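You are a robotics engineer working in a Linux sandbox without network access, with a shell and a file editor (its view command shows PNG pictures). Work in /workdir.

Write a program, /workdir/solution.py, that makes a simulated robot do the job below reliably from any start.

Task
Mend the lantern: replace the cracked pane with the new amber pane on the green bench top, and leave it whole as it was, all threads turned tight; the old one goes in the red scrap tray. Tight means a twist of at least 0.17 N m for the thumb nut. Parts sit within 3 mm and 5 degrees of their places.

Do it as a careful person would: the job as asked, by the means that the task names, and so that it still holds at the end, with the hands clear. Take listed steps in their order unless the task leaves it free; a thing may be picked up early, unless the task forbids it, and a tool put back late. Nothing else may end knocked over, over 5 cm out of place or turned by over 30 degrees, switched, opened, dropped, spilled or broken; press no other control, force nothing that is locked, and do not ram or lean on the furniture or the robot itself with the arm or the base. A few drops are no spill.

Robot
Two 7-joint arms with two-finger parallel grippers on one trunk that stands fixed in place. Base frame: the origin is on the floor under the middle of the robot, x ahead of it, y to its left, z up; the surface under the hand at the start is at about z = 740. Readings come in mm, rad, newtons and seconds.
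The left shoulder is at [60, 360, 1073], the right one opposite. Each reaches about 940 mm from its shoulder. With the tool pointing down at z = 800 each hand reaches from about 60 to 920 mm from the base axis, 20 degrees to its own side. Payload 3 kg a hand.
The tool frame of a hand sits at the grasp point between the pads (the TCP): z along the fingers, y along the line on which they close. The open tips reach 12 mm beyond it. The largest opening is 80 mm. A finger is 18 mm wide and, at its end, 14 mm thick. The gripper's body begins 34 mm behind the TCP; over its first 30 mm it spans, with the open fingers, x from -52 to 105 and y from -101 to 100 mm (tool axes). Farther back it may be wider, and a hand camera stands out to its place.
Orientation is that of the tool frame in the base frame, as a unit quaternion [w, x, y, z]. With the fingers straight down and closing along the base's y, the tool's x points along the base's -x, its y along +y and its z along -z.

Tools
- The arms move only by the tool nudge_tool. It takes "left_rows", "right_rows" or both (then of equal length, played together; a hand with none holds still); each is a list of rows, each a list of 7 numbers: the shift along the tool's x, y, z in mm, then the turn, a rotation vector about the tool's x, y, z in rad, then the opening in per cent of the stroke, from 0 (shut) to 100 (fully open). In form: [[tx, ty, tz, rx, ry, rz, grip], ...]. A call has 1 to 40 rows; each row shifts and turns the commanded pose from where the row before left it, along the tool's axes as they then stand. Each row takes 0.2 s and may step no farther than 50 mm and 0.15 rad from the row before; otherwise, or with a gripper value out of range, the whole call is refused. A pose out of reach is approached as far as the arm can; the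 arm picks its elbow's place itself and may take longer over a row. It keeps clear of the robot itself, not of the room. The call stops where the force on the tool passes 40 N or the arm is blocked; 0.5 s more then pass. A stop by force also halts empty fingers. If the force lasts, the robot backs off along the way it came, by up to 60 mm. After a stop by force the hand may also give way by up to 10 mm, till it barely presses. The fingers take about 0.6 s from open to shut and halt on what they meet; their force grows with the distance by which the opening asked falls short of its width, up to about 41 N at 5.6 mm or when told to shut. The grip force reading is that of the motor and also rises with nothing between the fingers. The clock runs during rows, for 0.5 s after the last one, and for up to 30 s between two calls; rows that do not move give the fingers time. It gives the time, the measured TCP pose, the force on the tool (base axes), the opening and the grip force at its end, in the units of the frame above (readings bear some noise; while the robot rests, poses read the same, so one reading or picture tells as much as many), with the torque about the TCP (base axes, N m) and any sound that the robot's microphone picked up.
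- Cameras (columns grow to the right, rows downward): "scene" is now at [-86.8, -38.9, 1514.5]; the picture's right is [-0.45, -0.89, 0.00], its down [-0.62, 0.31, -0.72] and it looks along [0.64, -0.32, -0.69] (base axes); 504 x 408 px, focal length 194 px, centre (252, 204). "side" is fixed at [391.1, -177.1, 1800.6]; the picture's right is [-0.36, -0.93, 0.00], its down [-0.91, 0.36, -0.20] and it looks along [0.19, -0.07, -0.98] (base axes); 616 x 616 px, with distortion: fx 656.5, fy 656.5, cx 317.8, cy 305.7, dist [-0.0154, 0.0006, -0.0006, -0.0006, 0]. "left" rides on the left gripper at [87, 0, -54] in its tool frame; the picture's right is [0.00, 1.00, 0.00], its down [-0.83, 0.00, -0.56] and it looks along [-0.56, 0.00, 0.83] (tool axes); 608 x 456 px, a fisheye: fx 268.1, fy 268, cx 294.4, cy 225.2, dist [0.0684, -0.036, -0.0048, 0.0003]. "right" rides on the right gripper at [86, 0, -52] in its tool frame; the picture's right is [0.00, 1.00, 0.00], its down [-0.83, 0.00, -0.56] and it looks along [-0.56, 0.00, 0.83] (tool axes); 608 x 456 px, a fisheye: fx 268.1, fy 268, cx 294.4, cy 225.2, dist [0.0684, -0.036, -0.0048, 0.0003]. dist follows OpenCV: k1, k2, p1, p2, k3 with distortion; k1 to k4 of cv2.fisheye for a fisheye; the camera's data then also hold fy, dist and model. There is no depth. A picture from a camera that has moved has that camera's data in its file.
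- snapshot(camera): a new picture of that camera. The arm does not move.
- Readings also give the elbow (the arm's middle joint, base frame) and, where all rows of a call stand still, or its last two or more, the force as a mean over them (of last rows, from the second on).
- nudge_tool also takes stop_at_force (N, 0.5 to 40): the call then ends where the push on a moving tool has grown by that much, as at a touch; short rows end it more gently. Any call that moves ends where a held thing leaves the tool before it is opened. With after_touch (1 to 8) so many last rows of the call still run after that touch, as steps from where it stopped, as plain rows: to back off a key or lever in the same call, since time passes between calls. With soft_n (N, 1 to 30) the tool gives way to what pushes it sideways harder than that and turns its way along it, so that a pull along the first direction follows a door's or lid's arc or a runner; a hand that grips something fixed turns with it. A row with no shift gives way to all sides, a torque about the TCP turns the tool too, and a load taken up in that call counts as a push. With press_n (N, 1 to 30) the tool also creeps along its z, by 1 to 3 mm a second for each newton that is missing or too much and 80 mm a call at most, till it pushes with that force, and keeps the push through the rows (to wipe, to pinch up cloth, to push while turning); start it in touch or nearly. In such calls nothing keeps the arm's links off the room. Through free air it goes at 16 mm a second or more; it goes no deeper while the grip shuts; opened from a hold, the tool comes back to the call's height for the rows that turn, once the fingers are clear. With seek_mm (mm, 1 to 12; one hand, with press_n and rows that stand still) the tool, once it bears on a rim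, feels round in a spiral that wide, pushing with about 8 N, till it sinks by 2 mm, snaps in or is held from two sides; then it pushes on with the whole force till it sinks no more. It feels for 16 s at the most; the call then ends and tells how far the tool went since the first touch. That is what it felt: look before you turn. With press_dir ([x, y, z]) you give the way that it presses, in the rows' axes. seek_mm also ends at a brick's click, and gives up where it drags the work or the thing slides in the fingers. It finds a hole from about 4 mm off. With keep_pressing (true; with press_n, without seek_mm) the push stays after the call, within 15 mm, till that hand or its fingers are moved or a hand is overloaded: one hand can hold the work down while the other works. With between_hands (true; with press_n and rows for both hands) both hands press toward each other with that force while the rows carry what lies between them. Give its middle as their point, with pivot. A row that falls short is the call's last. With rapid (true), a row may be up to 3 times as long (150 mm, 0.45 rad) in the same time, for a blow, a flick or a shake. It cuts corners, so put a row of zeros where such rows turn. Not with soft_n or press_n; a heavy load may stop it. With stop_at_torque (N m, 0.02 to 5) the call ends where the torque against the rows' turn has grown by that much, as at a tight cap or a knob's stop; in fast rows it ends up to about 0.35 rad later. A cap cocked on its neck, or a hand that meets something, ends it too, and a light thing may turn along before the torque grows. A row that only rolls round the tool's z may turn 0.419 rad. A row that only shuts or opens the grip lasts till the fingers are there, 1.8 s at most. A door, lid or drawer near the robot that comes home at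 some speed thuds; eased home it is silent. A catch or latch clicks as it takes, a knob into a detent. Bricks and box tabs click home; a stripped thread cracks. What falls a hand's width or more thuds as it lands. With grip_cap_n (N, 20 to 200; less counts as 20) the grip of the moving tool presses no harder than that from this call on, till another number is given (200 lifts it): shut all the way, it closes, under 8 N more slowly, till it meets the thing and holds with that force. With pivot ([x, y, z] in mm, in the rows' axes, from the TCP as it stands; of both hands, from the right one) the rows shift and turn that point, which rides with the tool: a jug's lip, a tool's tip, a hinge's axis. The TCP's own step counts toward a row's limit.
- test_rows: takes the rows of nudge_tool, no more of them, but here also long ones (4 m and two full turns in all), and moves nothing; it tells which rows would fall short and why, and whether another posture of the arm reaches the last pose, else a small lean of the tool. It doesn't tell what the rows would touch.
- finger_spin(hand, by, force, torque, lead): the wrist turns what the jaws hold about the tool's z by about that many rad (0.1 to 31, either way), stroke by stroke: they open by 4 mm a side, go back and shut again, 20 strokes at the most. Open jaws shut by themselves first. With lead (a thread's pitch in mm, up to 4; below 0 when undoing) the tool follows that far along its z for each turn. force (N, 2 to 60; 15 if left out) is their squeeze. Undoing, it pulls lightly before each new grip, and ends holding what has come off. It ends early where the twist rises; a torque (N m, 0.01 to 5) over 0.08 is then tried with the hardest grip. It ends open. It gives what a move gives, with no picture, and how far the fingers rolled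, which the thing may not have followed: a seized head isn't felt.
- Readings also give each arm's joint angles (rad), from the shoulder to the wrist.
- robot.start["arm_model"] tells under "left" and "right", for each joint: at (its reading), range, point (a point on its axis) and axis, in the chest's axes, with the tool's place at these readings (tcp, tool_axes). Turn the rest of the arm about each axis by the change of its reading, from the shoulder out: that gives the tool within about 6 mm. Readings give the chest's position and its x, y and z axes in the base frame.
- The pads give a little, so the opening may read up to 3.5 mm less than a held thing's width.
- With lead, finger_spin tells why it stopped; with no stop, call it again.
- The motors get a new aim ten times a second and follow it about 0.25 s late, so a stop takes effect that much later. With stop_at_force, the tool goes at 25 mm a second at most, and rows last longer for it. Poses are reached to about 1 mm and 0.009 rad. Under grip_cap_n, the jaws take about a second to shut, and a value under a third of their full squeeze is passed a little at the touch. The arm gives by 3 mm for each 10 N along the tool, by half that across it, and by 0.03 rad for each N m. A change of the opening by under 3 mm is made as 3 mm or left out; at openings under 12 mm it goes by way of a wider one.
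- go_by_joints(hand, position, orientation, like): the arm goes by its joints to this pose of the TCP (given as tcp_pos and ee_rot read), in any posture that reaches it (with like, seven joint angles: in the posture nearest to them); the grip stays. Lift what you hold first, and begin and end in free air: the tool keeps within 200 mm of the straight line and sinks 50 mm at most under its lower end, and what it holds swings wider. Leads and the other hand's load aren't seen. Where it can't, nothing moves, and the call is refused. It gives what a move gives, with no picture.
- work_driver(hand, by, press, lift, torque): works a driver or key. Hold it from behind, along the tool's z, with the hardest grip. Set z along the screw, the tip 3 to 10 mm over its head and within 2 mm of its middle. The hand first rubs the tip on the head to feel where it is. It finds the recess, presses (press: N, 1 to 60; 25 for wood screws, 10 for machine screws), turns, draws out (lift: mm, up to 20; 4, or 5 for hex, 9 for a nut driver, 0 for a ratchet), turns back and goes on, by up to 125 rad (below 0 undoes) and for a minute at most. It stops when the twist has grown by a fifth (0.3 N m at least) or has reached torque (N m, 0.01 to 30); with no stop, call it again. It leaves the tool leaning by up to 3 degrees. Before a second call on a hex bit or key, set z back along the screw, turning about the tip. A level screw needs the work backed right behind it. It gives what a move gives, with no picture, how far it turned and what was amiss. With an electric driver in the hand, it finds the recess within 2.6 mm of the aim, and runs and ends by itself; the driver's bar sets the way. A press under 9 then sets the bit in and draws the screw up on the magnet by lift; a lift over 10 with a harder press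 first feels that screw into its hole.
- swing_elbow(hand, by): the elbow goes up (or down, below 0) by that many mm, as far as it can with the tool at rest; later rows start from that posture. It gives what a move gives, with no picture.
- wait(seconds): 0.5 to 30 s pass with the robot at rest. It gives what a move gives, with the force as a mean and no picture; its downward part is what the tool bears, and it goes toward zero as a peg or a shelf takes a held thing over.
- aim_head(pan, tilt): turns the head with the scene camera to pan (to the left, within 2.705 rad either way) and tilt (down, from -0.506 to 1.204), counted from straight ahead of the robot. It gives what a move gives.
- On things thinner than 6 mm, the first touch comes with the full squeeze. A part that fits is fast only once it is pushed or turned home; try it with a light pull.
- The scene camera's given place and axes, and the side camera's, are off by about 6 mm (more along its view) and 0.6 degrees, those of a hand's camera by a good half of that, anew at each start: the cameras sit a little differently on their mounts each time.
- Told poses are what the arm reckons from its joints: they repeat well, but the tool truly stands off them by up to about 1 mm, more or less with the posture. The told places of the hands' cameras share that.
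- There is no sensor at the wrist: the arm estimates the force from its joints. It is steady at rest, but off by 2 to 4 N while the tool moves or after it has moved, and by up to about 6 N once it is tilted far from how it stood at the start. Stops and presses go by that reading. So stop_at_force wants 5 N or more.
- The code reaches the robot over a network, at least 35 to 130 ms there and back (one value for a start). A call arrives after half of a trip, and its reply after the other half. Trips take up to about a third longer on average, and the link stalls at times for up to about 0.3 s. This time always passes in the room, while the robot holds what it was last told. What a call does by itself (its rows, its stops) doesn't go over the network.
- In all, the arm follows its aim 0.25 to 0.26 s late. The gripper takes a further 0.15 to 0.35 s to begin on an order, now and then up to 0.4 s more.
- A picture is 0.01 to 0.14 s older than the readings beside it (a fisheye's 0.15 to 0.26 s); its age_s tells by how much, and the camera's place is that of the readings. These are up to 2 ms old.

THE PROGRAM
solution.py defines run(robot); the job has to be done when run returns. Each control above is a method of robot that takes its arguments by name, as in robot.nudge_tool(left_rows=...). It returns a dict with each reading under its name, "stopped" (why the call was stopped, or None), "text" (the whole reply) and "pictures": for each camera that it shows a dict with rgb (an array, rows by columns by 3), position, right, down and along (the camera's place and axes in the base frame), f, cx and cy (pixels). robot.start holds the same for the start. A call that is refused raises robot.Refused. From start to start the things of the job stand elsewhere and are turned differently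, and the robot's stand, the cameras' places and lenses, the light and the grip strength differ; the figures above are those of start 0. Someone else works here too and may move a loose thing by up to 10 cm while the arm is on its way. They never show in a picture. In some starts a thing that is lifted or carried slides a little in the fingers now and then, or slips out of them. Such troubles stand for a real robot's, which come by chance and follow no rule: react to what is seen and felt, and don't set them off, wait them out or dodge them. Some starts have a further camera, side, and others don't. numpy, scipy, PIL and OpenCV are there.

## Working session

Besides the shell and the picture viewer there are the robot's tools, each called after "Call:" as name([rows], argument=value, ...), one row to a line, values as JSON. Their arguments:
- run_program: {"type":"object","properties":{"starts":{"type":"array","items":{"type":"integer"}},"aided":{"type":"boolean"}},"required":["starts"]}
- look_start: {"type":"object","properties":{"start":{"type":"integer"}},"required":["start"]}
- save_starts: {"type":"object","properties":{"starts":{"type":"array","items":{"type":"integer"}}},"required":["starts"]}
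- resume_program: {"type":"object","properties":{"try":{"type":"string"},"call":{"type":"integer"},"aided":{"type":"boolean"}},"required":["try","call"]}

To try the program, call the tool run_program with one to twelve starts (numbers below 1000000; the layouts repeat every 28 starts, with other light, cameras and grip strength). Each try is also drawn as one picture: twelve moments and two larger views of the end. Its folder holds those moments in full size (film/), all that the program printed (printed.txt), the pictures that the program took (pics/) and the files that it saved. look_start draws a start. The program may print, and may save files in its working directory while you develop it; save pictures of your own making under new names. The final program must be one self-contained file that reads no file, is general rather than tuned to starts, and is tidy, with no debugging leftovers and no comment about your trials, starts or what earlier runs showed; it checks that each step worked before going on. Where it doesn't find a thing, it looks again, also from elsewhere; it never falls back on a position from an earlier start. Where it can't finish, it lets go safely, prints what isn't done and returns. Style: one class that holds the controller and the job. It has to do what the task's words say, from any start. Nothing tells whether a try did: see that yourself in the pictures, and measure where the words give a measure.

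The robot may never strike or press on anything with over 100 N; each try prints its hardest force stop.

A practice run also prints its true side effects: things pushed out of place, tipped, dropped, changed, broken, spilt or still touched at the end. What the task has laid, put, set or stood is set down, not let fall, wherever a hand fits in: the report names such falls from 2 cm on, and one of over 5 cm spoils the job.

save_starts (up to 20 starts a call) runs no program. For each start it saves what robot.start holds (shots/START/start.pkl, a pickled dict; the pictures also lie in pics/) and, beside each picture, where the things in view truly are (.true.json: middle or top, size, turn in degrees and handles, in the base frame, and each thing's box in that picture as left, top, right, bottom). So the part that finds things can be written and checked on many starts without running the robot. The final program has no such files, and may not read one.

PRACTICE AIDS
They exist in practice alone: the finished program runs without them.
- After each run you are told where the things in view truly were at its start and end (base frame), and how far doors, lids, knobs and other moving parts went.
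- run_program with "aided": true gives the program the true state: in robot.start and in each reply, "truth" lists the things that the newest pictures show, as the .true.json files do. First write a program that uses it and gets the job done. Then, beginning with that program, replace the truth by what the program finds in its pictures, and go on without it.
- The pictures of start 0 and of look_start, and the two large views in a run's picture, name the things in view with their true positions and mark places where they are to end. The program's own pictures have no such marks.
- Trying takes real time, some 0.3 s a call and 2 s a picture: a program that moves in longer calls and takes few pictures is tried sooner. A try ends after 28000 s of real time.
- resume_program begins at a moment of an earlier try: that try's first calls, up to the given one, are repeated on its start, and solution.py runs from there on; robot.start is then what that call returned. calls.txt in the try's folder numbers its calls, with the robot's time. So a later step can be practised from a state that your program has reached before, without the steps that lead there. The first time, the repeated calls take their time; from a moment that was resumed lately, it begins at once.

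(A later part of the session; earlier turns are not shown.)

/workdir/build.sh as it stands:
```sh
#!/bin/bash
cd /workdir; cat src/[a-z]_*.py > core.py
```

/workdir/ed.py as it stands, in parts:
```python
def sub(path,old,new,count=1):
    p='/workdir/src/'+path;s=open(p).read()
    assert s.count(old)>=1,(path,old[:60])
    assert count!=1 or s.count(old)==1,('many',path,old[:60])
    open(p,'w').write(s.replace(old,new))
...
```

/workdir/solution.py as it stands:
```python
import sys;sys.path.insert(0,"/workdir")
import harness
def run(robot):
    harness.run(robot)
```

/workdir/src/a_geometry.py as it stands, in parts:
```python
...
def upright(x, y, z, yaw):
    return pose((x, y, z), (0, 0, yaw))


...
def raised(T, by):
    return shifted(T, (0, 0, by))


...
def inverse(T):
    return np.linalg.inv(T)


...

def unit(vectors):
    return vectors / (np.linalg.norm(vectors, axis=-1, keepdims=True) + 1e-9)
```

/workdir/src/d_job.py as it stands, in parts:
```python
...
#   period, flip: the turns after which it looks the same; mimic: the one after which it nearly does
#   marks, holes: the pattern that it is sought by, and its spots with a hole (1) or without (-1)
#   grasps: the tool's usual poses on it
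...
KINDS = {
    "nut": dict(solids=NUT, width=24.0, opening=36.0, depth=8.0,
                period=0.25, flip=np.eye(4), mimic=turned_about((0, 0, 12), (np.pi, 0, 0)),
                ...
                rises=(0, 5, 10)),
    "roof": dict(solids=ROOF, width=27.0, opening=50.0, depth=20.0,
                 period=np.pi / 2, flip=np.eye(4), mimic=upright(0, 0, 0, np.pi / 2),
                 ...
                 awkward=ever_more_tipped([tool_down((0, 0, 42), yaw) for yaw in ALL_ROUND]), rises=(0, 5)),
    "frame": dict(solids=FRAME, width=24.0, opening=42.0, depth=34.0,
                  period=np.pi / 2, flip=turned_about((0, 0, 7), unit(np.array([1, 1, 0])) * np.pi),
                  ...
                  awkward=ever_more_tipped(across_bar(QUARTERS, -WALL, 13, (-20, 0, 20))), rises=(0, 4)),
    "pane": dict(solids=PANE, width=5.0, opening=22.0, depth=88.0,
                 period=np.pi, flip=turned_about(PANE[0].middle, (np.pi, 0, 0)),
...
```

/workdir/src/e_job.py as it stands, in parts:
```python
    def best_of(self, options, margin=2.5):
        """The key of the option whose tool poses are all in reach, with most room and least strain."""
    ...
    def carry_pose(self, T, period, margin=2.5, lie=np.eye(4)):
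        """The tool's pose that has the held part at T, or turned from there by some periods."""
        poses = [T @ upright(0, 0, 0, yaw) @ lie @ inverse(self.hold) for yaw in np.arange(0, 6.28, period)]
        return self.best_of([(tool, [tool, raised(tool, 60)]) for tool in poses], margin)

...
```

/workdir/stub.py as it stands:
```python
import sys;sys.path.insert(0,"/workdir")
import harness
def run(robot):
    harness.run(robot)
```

```bash
cd /workdir && cat src/f_job.py
```

```text
    # ----------------------------------------------------------------------------- handling

    def hover(self, tool):
        """This pose, but at the lantern raised till all is above its top, as it may have been moved."""
        if gap(tool, self.lantern.T) > 2 * WALL:
            return tool
        moving = [thing(fingers(0), tool)] + ([thing(self.held.solids, tool @ self.hold)] if self.held else [])
        return raised(tool, max(0, outline([self.lantern])[:, 2].max() + 20 - outline(moving)[:, 2].min()))

    def usual_grasp(self, part):
        """One of the usual poses of the tool on the part, if there is one by which it gets to its place."""
        if part.fallen:
            return None
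        T, home = self.where(part), self.lantern.T @ part.home
        goals = [T] if part.seated or part.kind == "nut" else [home, home @ upright(0, 0, 0, np.pi)]
        return self.best_of([(G, [T @ G, goal @ G]) for G in part.grasps for goal in goals])

    def awkward_grasp(self, part):
        """A pose of the tool on a part that can't be taken in the usual way."""
        T = self.where(part)
        for grasps in part.awkward:
            for rise in part.rises:
                tools = self.usable([raised(T @ G, rise) for G in grasps], 1, part.opening)
                tool = self.best_of([(tool, [tool, backed(tool, 35)]) for tool in tools])
                if tool is not None:
                    return inverse(T) @ tool
        raise RuntimeError(f"{part.name} lies where the fingers can't get round it")

    def take(self, part):
        """Close the fingers on the part."""
        for _ in range(6):
            grasp = self.usual_grasp(part)
            grasp = self.awkward_grasp(part) if grasp is None else grasp
            self.opening = part.opening
            self.travel(self.hover(backed(self.where(part) @ grasp, 35)))
            if not part.fallen and not self.locate(self.lantern if part.seated else part):
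                continue
            target = self.where(part) @ grasp
            self.align(backed(target, 26))
            if self.descend(target, step=5) < 2.5:
                hold = inverse(self.tool()) @ self.where(part)
                self.set_opening(0)
                if abs(self.read("gripper_width") - part.width) < 3.6:
                    self.held, self.hold = part, pose((hold[0, 3], inverse(grasp)[1, 3], hold[2, 3]))
                    self.hold[:3, :3] = inverse(grasp)[:3, :3]
                    return
                self.set_opening(part.opening)
            self.move(backed(target, 35))
            if part.fallen:
                self.find(part, target[:3, 3])
        raise RuntimeError(f"{part.name} can't be grasped")

    def lift(self):
        """Draw the held part straight up, clear of where it stood."""
        part = self.held
        part.solids, part.seated, part.fallen = KINDS[part.kind]["solids"], False, False
        self.assemble()
        goals = [self.hover(raised(self.aim, height)) for height in range(36, 200, 12)]
        if not self.move(next((T for T, room in zip(goals, self.rooms(goals, 0)) if room > 10), goals[0]), step=8):
            raise RuntimeError(f"{part.name} is stuck")

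    def pick_up(self, part):
        self.take(part)
        askew = part.fallen or lean_of(self.hold) > 0.01 or abs(self.hold[0, 3]) > 6
        if part.kind == "nut" and part.seated:
            self.unscrew()
        self.lift()
        if part.kind == "pane" and askew:
            self.regrasp()

    def let_go(self, seated=False):
        part, self.held = self.held, None
        part.T, part.seated = self.tool() @ self.hold, seated
        self.assemble()
        self.set_opening(part.opening)
        self.move(raised(self.aim, 35), step=20, rest=4)

    def bare_spots(self, part, leeway):
        """Poses for the part on bare bench; those with this much room and near the lantern come first."""
        free = self.bare.copy()
        booked = [thing(other.solids, other.spot) for other in self.parts
                  if other is not part and other.spot is not None]
        for item in self.things() + booked:
            cv2.fillConvexPoly(free, footprint(item, self.cells[0, 0]), 0)
        clearance = cv2.distanceTransform(np.pad(free, 1), cv2.DIST_L2, 5)[1:-1, 1:-1] * CELL
        places, spots = self.cells[::4, ::4], []
        remoteness = (np.linalg.norm(places - self.lantern.T[:3, 3], axis=-1)
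                      + np.maximum(np.linalg.norm((places - self.shoulder)[..., :2], axis=-1), 600))
        for yaw in np.arange(0, part.period, np.pi / 12):
            shape = np.zeros((49, 49), np.uint8)
            cv2.fillConvexPoly(shape, footprint(thing(part.solids, upright(0, 0, 0, yaw)), -24 * CELL), 1)
            room = cv2.erode(clearance, shape)[::4, ::4]
            merit = 8 * np.minimum(room, leeway) - remoteness
            spots += [(m, place, yaw) for m, place in zip(merit[room > 14], places[room > 14])]
        return (upright(*place, yaw) for _, place, yaw in sorted(spots, key=lambda spot: -spot[0]))

    def plan_parking(self):
        """Book places for the two big parts, so that the nuts are put elsewhere."""
        for self.leeway in (36, 24, 15):
            self.roof.spot = self.frame.spot = None
            for part in (self.roof, self.frame):
                spots = self.bare_spots(part, self.leeway)
                part.spot = next((T for T in spots if self.usable([T @ G for G in part.grasps], 20)), None)
            if self.frame.spot is not None:
                return
        raise RuntimeError("there is no room on the bench for the lantern's parts")

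    def set_down(self, choose):
        """Bring the held part down on the first bare spot for which choose gives a tool pose."""
        tries = 0
        for spot in self.bare_spots(self.held, self.leeway if lean_of(self.hold) < 0.6 else 120):
            goal = choose(spot)
            if goal is None or self.route(raised(goal, 30)) is None:
                continue
            resting = goal @ self.hold
            self.travel(raised(goal, 30))
            self.check_hold(self.look())
            goal = resting @ inverse(self.hold)
            self.descend(raised(goal, 8), step=5)
            if self.descend(raised(goal, -4)) < 8 + self.unseen_slide():
                return
            self.move(raised(goal, 30))
            cv2.fillConvexPoly(self.bare, footprint(thing(self.held.solids, resting), self.cells[0, 0]), 0)
            tries += 1
            if tries == 4:
                break
        raise RuntimeError(f"there is no place to put {self.held.name}")

    def unseen_slide(self):
        """How far the held part may hang lower than it is thought to."""
        return 22 if self.held.kind == "pane" else 3

    def park(self):
        """Set the held part down on the bench: upright if the hand can lean that far, else on its side."""
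        part, lean = self.held, lean_of(self.hold)
        axis = unit(np.cross(self.hold[2, :3], -UP))
        tilts = np.unique(np.maximum(0 if lean < 1.3 else 1.5, lean - np.arange(0.45, 0.86, 0.08)))
        lies = [pose(turn=axis * tilt) for tilt in tilts]
        lies = [raised(lie, -outline([thing(part.solids, lie)])[:, 2].min()) for lie in lies]

        def choose(spot):
            poses = (self.carry_pose(spot, part.period, 18 if lean < 0.1 else 2.5, lie) for lie in lies)
            return next((T for T in poses if T is not None), None)

        self.set_down(choose)
        part.spot = None
        self.let_go()
        if lean < 0.1:
            self.locate(part)
        else:
            self.find(part, part.T[:3, 3])

    def set_right(self, part):
        """Park a loose part anew till it stands upright and can be taken in the usual way."""
        for _ in range(8):
            if part.seated or (self.parked(part) and self.usual_grasp(part) is not None):
                return
            self.pick_up(part)
            self.park()
        raise RuntimeError(f"{part.name} can't be stood up")

    def regrasp(self):
        """Stand the held pane on the bench, and shift the fingers round it to the middle of its top."""
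        pane = self.held
        grasp = min(pane.grasps, key=lambda G: np.linalg.norm(turn_between(G, inverse(self.hold))))

        def choose(spot):
            poses = [spot, spot @ upright(0, 0, 0, np.pi)]
            T = self.best_of([(T, [T @ grasp, T @ inverse(self.hold)]) for T in poses], 25)
            return None if T is None else T @ inverse(self.hold)

        self.set_down(choose)
        target = at_height(self.tool() @ self.hold, BENCH) @ grasp
        self.held = None
        self.set_opening(12.5)
        self.move(target, step=6, rest=1)
        self.held, self.hold = pane, inverse(grasp)
        self.play([target] * 4, [0] * 4)
        standing = at_height(self.tool() @ self.hold, BENCH)
        self.hold = inverse(self.tool()) @ standing @ pose((pane_shift(self.look(), standing), 0, 0))
        self.lift()

    def seat(self, rise=0.0):
        """Lower the held part into its place in the lantern, or to rise above it."""
        part, failures = self.held, 0
        for _ in range(10):
            period = part.period if part.kind == "nut" else np.pi
            goal = self.carry_pose(self.lantern.T @ raised(part.home, rise), period)
            if goal is None:
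                raise RuntimeError(f"{part.name} can't be brought to its place")
            self.travel(self.hover(raised(goal, part.depth + 20)))
            view = self.look()
            self.check_hold(view)
            if not self.locate(self.lantern, view):
                continue
            T, yaw = self.lantern.T @ raised(part.home, rise), yaw_of(self.tool() @ self.hold)
            goal = upright(*T[:3, 3], yaw - (part.kind != "nut") * wrapped(yaw - yaw_of(T), np.pi)) @ inverse(self.hold)
            self.align(raised(goal, part.depth + 6 + self.unseen_slide()))
            if self.lower(goal, part.depth):
                return
            self.move(at_height(self.aim, goal[2, 3] + part.depth + 6 + self.unseen_slide()), step=8)
            failures += 1
            if part.kind == "pane" and failures % 2 == 0:
                self.regrasp()
        raise RuntimeError(f"{part.name} doesn't go into its place")

    def lower(self, goal, depth):
        """Lower the held part by depth into goal, feeling for the way in if it bears on a rim."""
        entered = raised(goal, max(depth - 7, -1))
        if self.descend(entered) > 3:
            self.play([self.aim] * 3, press_n=8, seek_mm=4)
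            if self.tool()[2, 3] > entered[2, 3] + 3:
                return False
            goal = at_height(self.aim, goal[2, 3])
        if self.aim[2, 3] > goal[2, 3] + 8:
            self.descend(raised(goal, 5), step=5)
        return self.descend(raised(goal, -2)) < 1.5 + self.unseen_slide()

    def lay_in_tray(self):
        """Lean the held pane over the tray's floor, set its foot down and let it sink on a finger."""
        pane = self.held
        for _ in range(4):
            options = []
            for yaw in yaw_of(self.tray.T) + np.arange(0, 2 * np.pi, np.pi / 12):
                for back, turn in ((42, 0), (42, np.pi), (28, 0), (28, np.pi)):
                    foot = upright(*self.tray.T[:2, 3], BENCH + 5.5, yaw) @ pose((0, back, 0), (0.66, 0, 0))
                    goal = foot @ upright(0, 0, 0, turn) @ inverse(self.hold)
                    options.append(((goal, -heading(yaw + np.pi / 2)), [goal, raised(goal, 40)]))
            choice = self.best_of(options, 3)
            if choice is None:
                raise RuntimeError("the scrap tray is out of reach")
            goal, away = choice
            before = self.tray.T
            self.travel(raised(goal, 40))
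            if self.locate(self.tray):
                goal = self.tray.T @ inverse(before) @ goal
                self.descend(raised(goal, 8), step=5)
                if self.descend(raised(goal, -4)) < self.unseen_slide():
                    break
                self.move(raised(goal, 40))
        else:
            raise RuntimeError("the cracked pane doesn't go into the tray")
        self.held = pane.T = None
        self.move(raised(self.aim, 1))
        for width in (12, 24, 40, 60, 80):
            self.set_opening(width)
        self.move(shifted(self.aim, 5 * away - 4 * UP), step=3)
        self.move(shifted(self.aim, 12 * away), step=3, rest=1)
        self.move(raised(self.aim, 60), step=20, rest=4)

    # --------------------------------------------------------------------------------- nuts

    def stroke_range(self, place):
        """The longest run of rolls through which the hand has room at this place."""
        rolls = np.arange(*EASY_ROLLS, 0.05)
        tall = [item for item in self.things() if item is not self.lantern]
        free = np.array([*self.rooms([tool_down(place, self.yaw_for(place, roll)) for roll in rolls], things=tall)]) > 12
        edges = np.flatnonzero(np.diff(np.r_[0, free, 0])).reshape(-1, 2)
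        first, last = max(edges, key=lambda run: run[1] - run[0], default=(0, 0))
        if last - first < 6:
            raise RuntimeError("there is no room to turn a nut")
        return sorted(self.yaw_for(place, rolls[[first, last - 1]]))

    def yaw(self, T):
        return self.yaw_for(T[:3, 3], self.attitude(T)[1])

    def rolling(self, place, first, last, rise=0.0):
        """The poses of a roll about the tool's own axis, from one yaw to another."""
        shares = np.linspace(0, 1, int(abs(last - first) / 0.4) + 2)[1:]
        return [tool_down(place + rise * share * UP, first + (last - first) * share) for share in shares]

    def grip_anew(self, place, yaw, then=()):
        """Open, roll the hand back to yaw, close it on the nut with the TCP at place and go on through then."""
        eased, now, above = at_height(self.aim, self.tool()[2, 3]), self.yaw(self.aim), place + 2 * UP
        back = [eased, tool_down(above, now), *self.rolling(above, now, yaw)]
        if not self.play([eased] + back, [0] + [self.held.opening] * len(back)):
            raise RuntimeError("the hand met something beside a nut")
        self.aim = self.tool()
        self.play([tool_down(place, yaw)] * 2 + list(then), [self.held.opening] + [0] * (1 + len(then)))

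    def unscrew(self):
        nut = self.held
        place = self.where(nut)[:3, 3] + NUT_GRIP * UP
        low, high = self.stroke_range(place)
        turns = 0.0
        for needed in THREAD / PITCH + np.array([0.6, 2.0, 4.0]):
            while turns < needed:
                more = min((high - low) / (2 * np.pi), needed - turns + 0.01)
                before, after = np.minimum(THREAD, np.array([turns, turns + more]) * PITCH)
                start = place + before * UP
                self.grip_anew(start, low, self.rolling(start, low, low + more * 2 * np.pi, after - before))
                turns += more
            self.hold = inverse(tool_down((0, 0, self.tool()[2, 3] - self.where(nut)[2, 3] - THREAD), 0))
            if self.comes_off():
                return
        raise RuntimeError("a thumb nut doesn't come off")

    def comes_off(self):
        """Raise the nut a little. If the lantern rises with it, lower it again."""
        start = self.aim
        self.held.seated = False
        self.assemble()
        self.move(raised(start, 6), step=3, rest=4)
        found = fit(self.lantern, [self.look()], self.things(but=self.lantern), (5, 5, 4, 0.04, 0.04, 0.1))
        self.held.seated = True
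        if (found.T @ self.held.home)[2, 3] < self.where(self.held)[2, 3] + 2.5:
            return True
        self.move(start, step=2)
        return False

    def screw_down(self):
        """Run the nut down its stud, and then pull it round bit by bit till it is tight.

        One reading of the twist tells little, and its offset is learnt while the nut runs freely.
        The nut is tight once two grips have slipped on it with the readings over TIGHT, or once it
        drags the pressed-down lantern round, which takes clearly more than that."""
        place = at_height(self.tool() @ self.hold, BENCH + SEAT["nut"] + NUT_GRIP)[:3, 3]
        low, high = self.stroke_range(place)
        turns, spent, wary, slips, idle, twists = 0.0, True, 0, 0, [], []
        while turns < THREAD / PITCH + 2:
            if spent:
                self.grip_anew(place + max(0, THREAD - turns * PITCH) * UP, high)
            before, to_go = self.yaw(self.aim), (THREAD / PITCH - 0.15 - turns) * 2 * np.pi
            if to_go > PULL and wary <= 0:
                wary = 0 if self.press_round(min(before - low, to_go), stop_at_torque=0.4) else 12
                idle += [] if wary else [self.read("moment")[2]]
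            else:
                self.press_round(PULL)
                wary -= 1
                twists.append(self.read("moment")[2] - np.median(idle or 0))
            sunk = self.tool()[2, 3] < place[2] - 1.8
            slips += sunk and sum(twists[-6:]) > 6 * TIGHT
            if slips == 2 or (sum(twists[-1:]) > TIGHT / 2 and self.dragged(place) > 0.4 * PULL):
                return
            turns += (before - self.yaw(self.aim)) / (2 * np.pi)
            spent = sunk or self.yaw(self.aim) - low < PULL
        raise RuntimeError("a thumb nut doesn't get tight")

    def press_round(self, angle, **options):
        """Turn the held nut clockwise, pressing on it."""
        yaw = self.yaw(self.aim)
        return self.play(self.rolling(self.aim[:3, 3], yaw, yaw - angle), press_n=10, **options)

    def dragged(self, place):
        """How far the lantern has turned clockwise round the stud at place since it was last seen."""
        view, last = self.look(), self.lantern.T
        guesses = [pose(place, -angle * UP) @ pose(-place) @ last for angle in np.arange(0, 0.6, 0.04)]
        fits = [fit(thing(self.lantern.solids, T), [view], play=(1, 1, 0, 0, 0, 0.02), reaches=(6, 2)) for T in guesses]
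        found = max(fits, key=lambda found: found.count)
        if found.share > 0.35:
            self.lantern.T = found.T
        return turn_between(self.lantern.T, last)[2]

    # -------------------------------------------------------------------------------- steps

    def persist(self, step):
        """Do the step; if its part goes astray, find that and begin again."""
        for tries_left in range(4, -1, -1):
            try:
                return step()
            except Astray as trouble:
                if not tries_left:
                    raise
                self.recover(trouble.part)

    def recover(self, part):
        """Find where the part that was in the fingers last has come to rest."""
        last = (self.tool() @ self.hold)[:3, 3]
        self.held, part.T, part.seated = None, None, False
        self.assemble()
        self.opening = part.opening
        self.move(self.hover(raised(self.aim, 50)), rest=8)
        if part is not self.old_pane or not self.tray_holds_pane():
            self.find(part, last)

    def take_off(self, part):
        if part.seated:
            self.pick_up(part)
            self.park()
        self.set_right(part)

    def scrap_old_pane(self):
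        if self.old_pane.seated or self.old_pane.T is not None:
            self.pick_up(self.old_pane)
            self.lay_in_tray()
            if not self.tray_holds_pane():
                raise Astray(self.old_pane, "can't be seen in the tray")

    def put_on(self, part):
        if part.kind != "pane":
            self.set_right(part)
        if part.seated:
            return
        self.pick_up(part)
        self.seat(THREAD if part.kind == "nut" else 0)
        if part.kind == "nut":
            self.screw_down()
        self.let_go(seated=True)
        view = self.look()
        self.locate(self.lantern, view)
        if part.kind != "nut" and not self.sits_in_place(part, [view]):
            raise Astray(part, "doesn't sit in its place")

    def steps(self):
        first, second = self.nuts
        return [("find the things", self.take_stock),
                ("take off the first nut", lambda: self.take_off(first)),
                ("take off the second nut", lambda: self.take_off(second)),
                ("take off the roof", lambda: self.take_off(self.roof)),
                ("take off the frame", lambda: self.take_off(self.frame)),
                ("put the cracked pane in the tray", self.scrap_old_pane),
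                ("put in the new pane", lambda: self.put_on(self.new_pane)),
                ("put on the frame", lambda: self.put_on(self.frame)),
                ("put on the roof", lambda: self.put_on(self.roof)),
                ("screw on the first nut", lambda: self.put_on(second)),
                ("screw on the second nut", lambda: self.put_on(first)),
                ("draw back", self.draw_back)]

    def draw_back(self):
        self.opening = 80.0
        self.travel(tool_down((350, -330 * self.side, BENCH + 380), np.pi))

    def give_up(self):
        """Leave the held part where it is borne, on the bench or in the tray, and draw back."""
        try:
            if self.held and (self.held.seated or self.read("contact_force")[2] > 5):
                self.let_go()
            elif self.held:
                put_away = self.lay_in_tray if self.held.kind == "pane" else self.park
                put_away()
            self.move(self.hover(raised(self.aim, 40)), stop_at_force=10)
            self.draw_back()
        except (RuntimeError, self.robot.Refused) as trouble:
            print(f"The arm stays where it is: {trouble}.")

    def mend(self):
        steps = self.steps()
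        for number, (_, step) in enumerate(steps):
            try:
                self.persist(step)
            except (RuntimeError, self.robot.Refused) as trouble:
                print(f"Stopped: {trouble}. Not done: {', '.join(name for name, _ in steps[number:])}.")
                self.give_up()
                return
        print("The lantern is mended.")


def run(robot):
    LanternMender(robot).mend()
```

```bash
cd /workdir && ./build.sh && cp stub.py solution.py && cat sm.py && cat lg.sh rs.sh
```

```text
"""summary of anomalies in runs"""
import sys,glob,re
import ast,numpy as np
def made(l):
    m=re.search(r'MADE (\w+) (\d) (\[.*?\]) yaw(-?\d+) tilt(\d+) seated(\d) best \((.*?),.*TRUE (.*)',l);c=np.array(ast.literal_eval(m.group(3)))
    t=min(ast.literal_eval(m.group(8)) or [([0,0,0],0,0)],key=lambda t:np.linalg.norm(c-t[0]))
    return f"{m.group(1)} z{c[2]:.0f} e{np.linalg.norm(c-t[0]):.1f} t{m.group(5)}/{t[2]} q{m.group(7)}"+' S'*int(m.group(6))
for f in sorted(glob.glob(f'/workdir/runs/{sys.argv[1]}_*/log.txt'),key=lambda f:int(f.split('start')[1].split('/')[0])):
    out=[];step=None;n=0;stops=0
    for l in open(f):
        if l.startswith('== step'): step=l.split()[2]
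        m=re.match(r'  #(\d+)',l)
        if m: n=m.group(1)
        if l.startswith('EXC') and 'forced' in l: pass
        elif l.startswith('EXC'): out.append(f'{step}#{n}:'+l[4:70].strip().replace('RuntimeError',''))
        elif 'HELD off' in l: out.append(f'{step}#{n}:'+re.sub(r' +',' ',l.strip()[5:]))
        elif 'MADE' in l and 'False' not in l: out.append(f'{step}#{n}:'+made(l))
        elif 'SITS' in l: out.append(l.split()[1][0]+l.split()[3])
        elif 'awkward' in l: out.append(' '.join(l.split()[1:3]).replace('tip','T').replace('lean','L'))
        elif 'MADE' in l: out.append('\n    '+f'{step}#{n}:'+re.sub(r' +',' ',l.strip()).replace(', ',',').replace('.0,',',').replace('.0]',']').replace('.0)',')'))
        elif 0 and l.startswith(' > find'): out.append(f'{step}#{n}:find')
        elif 'seek_mm' in l: out.append(f'{step}#{n}:seek')
        elif '< lower False' in l: out.append(f'{step}#{n}:lowerF')
        elif '< comes_off False' in l: out.append(f'{step}#{n}:stuck')
        elif '< tray_holds_pane False' in l: out.append(f'{step}#{n}:trayF')
        m=re.search(r'stops so far: (\d+), the hardest at (\d+)',l)
        if m and int(m.group(1))>stops: stops=int(m.group(1));out.append(f'{step}#{n}:STOP{m.group(2)}')
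        m=re.search(r'F\[(.*?)\]',l)
        if m and 'press_n' not in l and max(abs(float(x)) for x in m.group(1).split(','))>14: out.append(f'{step}#{n}:F{m.group(1)}')
    print(f.split('/')[-2][4:],' | '.join(out[:int(sys.argv[2]) if len(sys.argv)>2 else 9]),len(out) if len(out)>9 else '')
#!/bin/bash
# lg.sh run_start from_step [to_step]
awk -v a="== step $2 " -v b="== step ${3:-99} " 'index($0,a){p=1} index($0,b){p=0} p' runs/$1/log.txt | sed "s/ \[cracked pane [^]]*\] [^]]*\]//" | grep -v '^  File\|^    [a-z_. =]*(\|^ *[~^]*$\|^Traceback\|^    try' | sed "s/{'stop_at_force': 6}/SF/; s/yaw//; s/ tilt0.0//; s/ tilt0$//" | cut -c1-${W:-200}
#!/bin/bash
# rs.sh run ck until [before-expr]
printf 'import sys;sys.path.insert(0,"/workdir")\nimport harness\nfrom harness import *\ndef run(robot):\n    harness.run(robot,resume="/workdir/runs/%s/ck%s.pkl",until=%s,before=%s)\n' $1 $2 $3 "${4:-None}" > /workdir/solution.py
grep "== step $2 " /workdir/runs/$1/log.txt | tail -1
```

Call:
run_program(starts=[103,112,113,114], aided=true)

```text
start 103: the program ran to its end; ended at 774 s after 396 calls; force stops 0; side effects: none; picture: runs/054_start103/film.png
truly, at the start (base frame, mm): white lantern middle [517.0, 338.0, 807.0], turned -55.0 degrees; amber pane middle [487.0, 381.0, 795.0], turned 35.0 degrees; amber pane middle [546.0, 296.0, 795.0], turned 35.0 degrees; amber pane middle [866.0, 81.0, 791.0], turned -45.0 degrees; lantern frame middle [517.0, 338.0, 847.0], turned -55.0 degrees; lantern roof middle [517.0, 338.0, 878.0], turned -55.0 degrees; thumb nut middle [444.0, 351.0, 871.0], turned -55.0 degrees; thumb nut middle [589.0, 325.0, 871.0], turned -55.0 degrees; cracked pane middle [474.0, 309.0, 795.0], turned -55.0 degrees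; red scrap tray top [660.0, 128.0, 744.0], turned 149.0 degrees; red scrap tray middle [660.0, 128.0, 752.0], turned 149.0 degrees; leaflet middle [707.0, 478.0, 885.0], turned -37.0 degrees; light switch rocker middle [520.0, 803.0, 1193.0], turned to 7.0 degrees (shut -7.0, open 7.0)
truly, at the end (base frame, mm): white lantern middle [522.0, 347.0, 807.0], turned -60.0 degrees; amber pane middle [548.0, 302.0, 795.0], turned 30.0 degrees; amber pane middle [476.0, 321.0, 795.0], turned -60.0 degrees; lantern frame middle [521.0, 347.0, 847.0], turned -60.0 degrees; lantern roof middle [521.0, 347.0, 878.0], turned -60.0 degrees; thumb nut middle [451.0, 366.0, 871.0], turned 53.0 degrees; thumb nut middle [593.0, 328.0, 871.0], turned 69.0 degrees; cracked pane middle [656.0, 122.0, 746.0], turned -16.0 degrees; red scrap tray top [658.0, 123.0, 744.0], turned 149.0 degrees
truly, parts that move: light switch rocker turns from -7 (shut) to 7 (open) degrees: 7 at the start, 7 to 7 on the way, 7 at the end
The lantern is mended.

start 112: the program ran to its end; ended at 860 s after 461 calls; force stops 0; side effects: none; picture: runs/054_start112/film.png
truly, at the start (base frame, mm): white lantern middle [621.0, -303.0, 807.0], turned -50.0 degrees; amber pane middle [588.0, -264.0, 795.0], turned 40.0 degrees; amber pane middle [620.0, -505.0, 791.0], turned -90.0 degrees; lantern frame middle [621.0, -303.0, 847.0], turned -50.0 degrees; lantern roof middle [621.0, -303.0, 878.0], turned -50.0 degrees; thumb nut middle [548.0, -297.0, 871.0], turned -50.0 degrees; thumb nut middle [695.0, -309.0, 871.0], turned -50.0 degrees; cracked pane middle [582.0, -337.0, 795.0], turned -50.0 degrees; red scrap tray top [480.0, -520.0, 744.0], turned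 -90.0 degrees; red scrap tray middle [480.0, -520.0, 752.0], turned -90.0 degrees
truly, at the end (base frame, mm): white lantern middle [628.0, -298.0, 807.0], turned -52.0 degrees; amber pane middle [596.0, -257.0, 795.0], turned 38.0 degrees; amber pane middle [587.0, -329.0, 795.0], turned -52.0 degrees; lantern frame middle [629.0, -298.0, 847.0], turned 128.0 degrees; lantern roof middle [629.0, -298.0, 878.0], turned -52.0 degrees; thumb nut middle [555.0, -289.0, 871.0], turned -34.0 degrees; thumb nut middle [701.0, -307.0, 871.0], turned -143.0 degrees; cracked pane middle [480.0, -523.0, 746.0], turned -15.0 degrees; red scrap tray top [480.0, -520.0, 744.0], turned -90.0 degrees; red scrap tray middle [480.0, -520.0, 752.0], turned -90.0 degrees
The lantern is mended.

start 113: the program ran to its end; ended at 770 s after 388 calls; force stops 0; side effects: none; picture: runs/054_start113/film.png
truly, at the start (base frame, mm): white lantern middle [561.0, -233.0, 807.0], turned -142.0 degrees; amber pane middle [602.0, -200.0, 795.0], turned -52.0 degrees; amber pane middle [520.0, -265.0, 795.0], turned -52.0 degrees; amber pane middle [620.0, -555.0, 791.0], turned -90.0 degrees; lantern frame middle [561.0, -233.0, 847.0], turned -142.0 degrees; lantern roof middle [561.0, -233.0, 878.0], turned -142.0 degrees; thumb nut middle [569.0, -160.0, 871.0], turned -142.0 degrees; thumb nut middle [552.0, -306.0, 871.0], turned -142.0 degrees; cracked pane middle [528.0, -192.0, 795.0], turned -142.0 degrees; red scrap tray top [480.0, -570.0, 744.0], turned -90.0 degrees; red scrap tray middle [480.0, -570.0, 752.0], turned -90.0 degrees; leaflet middle [772.0, -77.0, 885.0], turned -89.0 degrees
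truly, at the end (base frame, mm): white lantern middle [564.0, -232.0, 807.0], turned -142.0 degrees; amber pane middle [605.0, -200.0, 795.0], turned -52.0 degrees; amber pane middle [523.0, -264.0, 795.0], turned -52.0 degrees; amber pane middle [531.0, -191.0, 795.0], turned 38.0 degrees; lantern frame middle [563.0, -232.0, 847.0], turned 38.0 degrees; lantern roof middle [563.0, -232.0, 878.0], turned -142.0 degrees; thumb nut middle [572.0, -159.0, 871.0], turned -94.0 degrees; thumb nut middle [555.0, -305.0, 871.0], turned -86.0 degrees; cracked pane middle [481.0, -564.0, 746.0], turned 165.0 degrees; red scrap tray top [480.0, -570.0, 744.0], turned -90.0 degrees
The lantern is mended.

start 114: the program ran to its end; ended at 730 s after 391 calls; force stops 0; side effects: none; picture: runs/054_start114/film.png
truly, at the start (base frame, mm): white lantern middle [512.0, -215.0, 807.0], turned -75.0 degrees; amber pane middle [498.0, -165.0, 795.0], turned 15.0 degrees; amber pane middle [525.0, -266.0, 795.0], turned 15.0 degrees; amber pane middle [620.0, -555.0, 791.0], turned -90.0 degrees; lantern frame middle [512.0, -215.0, 847.0], turned -75.0 degrees; lantern roof middle [512.0, -215.0, 878.0], turned -75.0 degrees; thumb nut middle [448.0, -178.0, 871.0], turned -75.0 degrees; thumb nut middle [575.0, -252.0, 871.0], turned -75.0 degrees; cracked pane middle [461.0, -229.0, 795.0], turned -75.0 degrees; red scrap tray top [477.0, -440.0, 744.0], turned 138.0 degrees; red scrap tray middle [477.0, -440.0, 752.0], turned 138.0 degrees; leaflet middle [712.0, -220.0, 885.0], turned -85.0 degrees
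truly, at the end (base frame, mm): white lantern middle [515.0, -216.0, 807.0], turned -75.0 degrees; amber pane middle [501.0, -166.0, 795.0], turned 15.0 degrees; amber pane middle [464.0, -230.0, 795.0], turned -75.0 degrees; lantern frame middle [514.0, -215.0, 847.0], turned -75.0 degrees; lantern roof middle [514.0, -215.0, 878.0], turned -74.0 degrees; thumb nut middle [451.0, -180.0, 871.0], turned -74.0 degrees; thumb nut middle [579.0, -252.0, 871.0], turned -74.0 degrees; cracked pane middle [475.0, -444.0, 746.0], turned -27.0 degrees; red scrap tray top [474.0, -444.0, 744.0], turned 138.0 degrees; red scrap tray middle [474.0, -444.0, 752.0], turned 138.0 degrees
The lantern is mended.
```

```bash
cd /workdir && cat ed.py && cat > e22.py <<'EOF'
from ed import *
sub('src/a_geometry.py','''def unit(vectors):
    return vectors / (np.linalg.norm(vectors, axis=-1, keepdims=True) + 1e-9)
''','''def unit(vectors):
    return vectors / (np.linalg.norm(vectors, axis=-1, keepdims=True) + 1e-9)


def turned_by(T, period):
    """The pose turned about its own z by each multiple of period."""
    return [T @ upright(0, 0, 0, yaw) for yaw in np.arange(0, 6.28, period)]


def first_of(choices):
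    return next((choice for choice in choices if choice is not None), None)
''')
D='src/d_job.py'
sub(D,'''#   marks, holes:''','''#   keying: the turns after which it goes into its place again; the way round that it was comes first
#   marks, holes:''')
sub(D,'''opening=36.0, depth=8.0,''','''opening=36.0, depth=8.0, keying=[0.25],''')
sub(D,'''opening=50.0, depth=20.0,''','''opening=50.0, depth=20.0, keying=[2 * np.pi, np.pi],''')
sub(D,'''opening=42.0, depth=34.0,''','''opening=42.0, depth=34.0, keying=[2 * np.pi, np.pi],''')
sub(D,'''opening=22.0, depth=88.0,''','''opening=22.0, depth=88.0, keying=[np.pi],''')
E='src/e_job.py'
sub(E,'''        poses = [T @ upright(0, 0, 0, yaw) @ lie @ inverse(self.hold) for yaw in np.arange(0, 6.28, period)]
''','''        poses = [turned @ lie @ inverse(self.hold) for turned in turned_by(T, period)]
''')
F='src/f_job.py'
sub(F,'''        goals = [T] if part.seated or part.kind == "nut" else [home, home @ upright(0, 0, 0, np.pi)]
        return self.best_of([(G, [T @ G, goal @ G]) for G in part.grasps for goal in goals])
''','''        if part.seated or part.kind == "nut":
            return self.best_of([(G, [T @ G]) for G in part.grasps])
        return first_of(self.best_of([(G, [T @ G, goal @ G]) for G in part.grasps for goal in turned_by(home, period)])
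                        for period in part.keying)
''')
sub(F,'''            poses = (self.carry_pose(spot, part.period, 18 if lean < 0.1 else 2.5, lie) for lie in lies)
            return next((T for T in poses if T is not None), None)
''','''            return first_of(self.carry_pose(spot, part.period, 18 if lean < 0.1 else 2.5, lie) for lie in lies)
''')
sub(F,'''            poses = [spot, spot @ upright(0, 0, 0, np.pi)]
            T = self.best_of([(T, [T @ grasp, T @ inverse(self.hold)]) for T in poses], 25)
''','''            T = self.best_of([(T, [T @ grasp, T @ inverse(self.hold)]) for T in turned_by(spot, np.pi)], 25)
''')
sub(F,'''            period = part.period if part.kind == "nut" else np.pi
            goal = self.carry_pose(self.lantern.T @ raised(part.home, rise), period)
''','''            goal = first_of(self.carry_pose(self.lantern.T @ raised(part.home, rise), period) for period in part.keying)
''')
EOF
python e22.py && ./build.sh && python -c "import core" && python sm.py 054 30
```

```text
def sub(path,old,new,count=1):
    p='/workdir/src/'+path;s=open(p).read()
    assert s.count(old)>=1,(path,old[:60])
    assert count!=1 or s.count(old)==1,('many',path,old[:60])
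    open(p,'w').write(s.replace(old,new))
def block(path,start,end,new):
    p='/workdir/src/'+path;s=open(p).read()
    i=s.index(start);j=s.index(end,i+1) if end else len(s)
    open(p,'w').write(s[:i]+new+s[j:])Traceback (most recent call last):
  File "/workdir/e22.py", line 2, in <module>
    sub('src/a_geometry.py','''def unit(vectors):
    ~~~^^^^^^^^^^^^^^^^^^^^^^^^^^^^^^^^^^^^^^^^^^
        return vectors / (np.linalg.norm(vectors, axis=-1, keepdims=True) + 1e-9)
        ^^^^^^^^^^^^^^^^^^^^^^^^^^^^^^^^^^^^^^^^^^^^^^^^^^^^^^^^^^^^^^^^^^^^^^^^^
    ...<10 lines>...
        return next((choice for choice in choices if choice is not None), None)
        ^^^^^^^^^^^^^^^^^^^^^^^^^^^^^^^^^^^^^^^^^^^^^^^^^^^^^^^^^^^^^^^^^^^^^^^
    ''')
    ^^^^
  File "/workdir/ed.py", line 2, in sub
    p='/workdir/src/'+path;s=open(p).read()
                             ~~~~^^^
FileNotFoundError: [Errno 2] No such file or directory: '/workdir/src/src/a_geometry.py'
```

```bash
cd /workdir && sed -i "s#'src/#'#g" e22.py && python e22.py && ./build.sh && python -c "import core" && python sm.py 054 30
```

```text
start103 2#90:off [3.18 1.51 0.3 ] tilt 0 0 | T0.25 L0.25 | p0.67 | f0.80 | r0.93 | 9#223:seek 
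start112 p0.45 | f0.82 | r0.68 | 10#364:seek 
start113 6#163:seek | p0.94 | f0.82 | r0.79 
start114 p0.56 | f0.77 | r0.76 | 9#218:seek 
```

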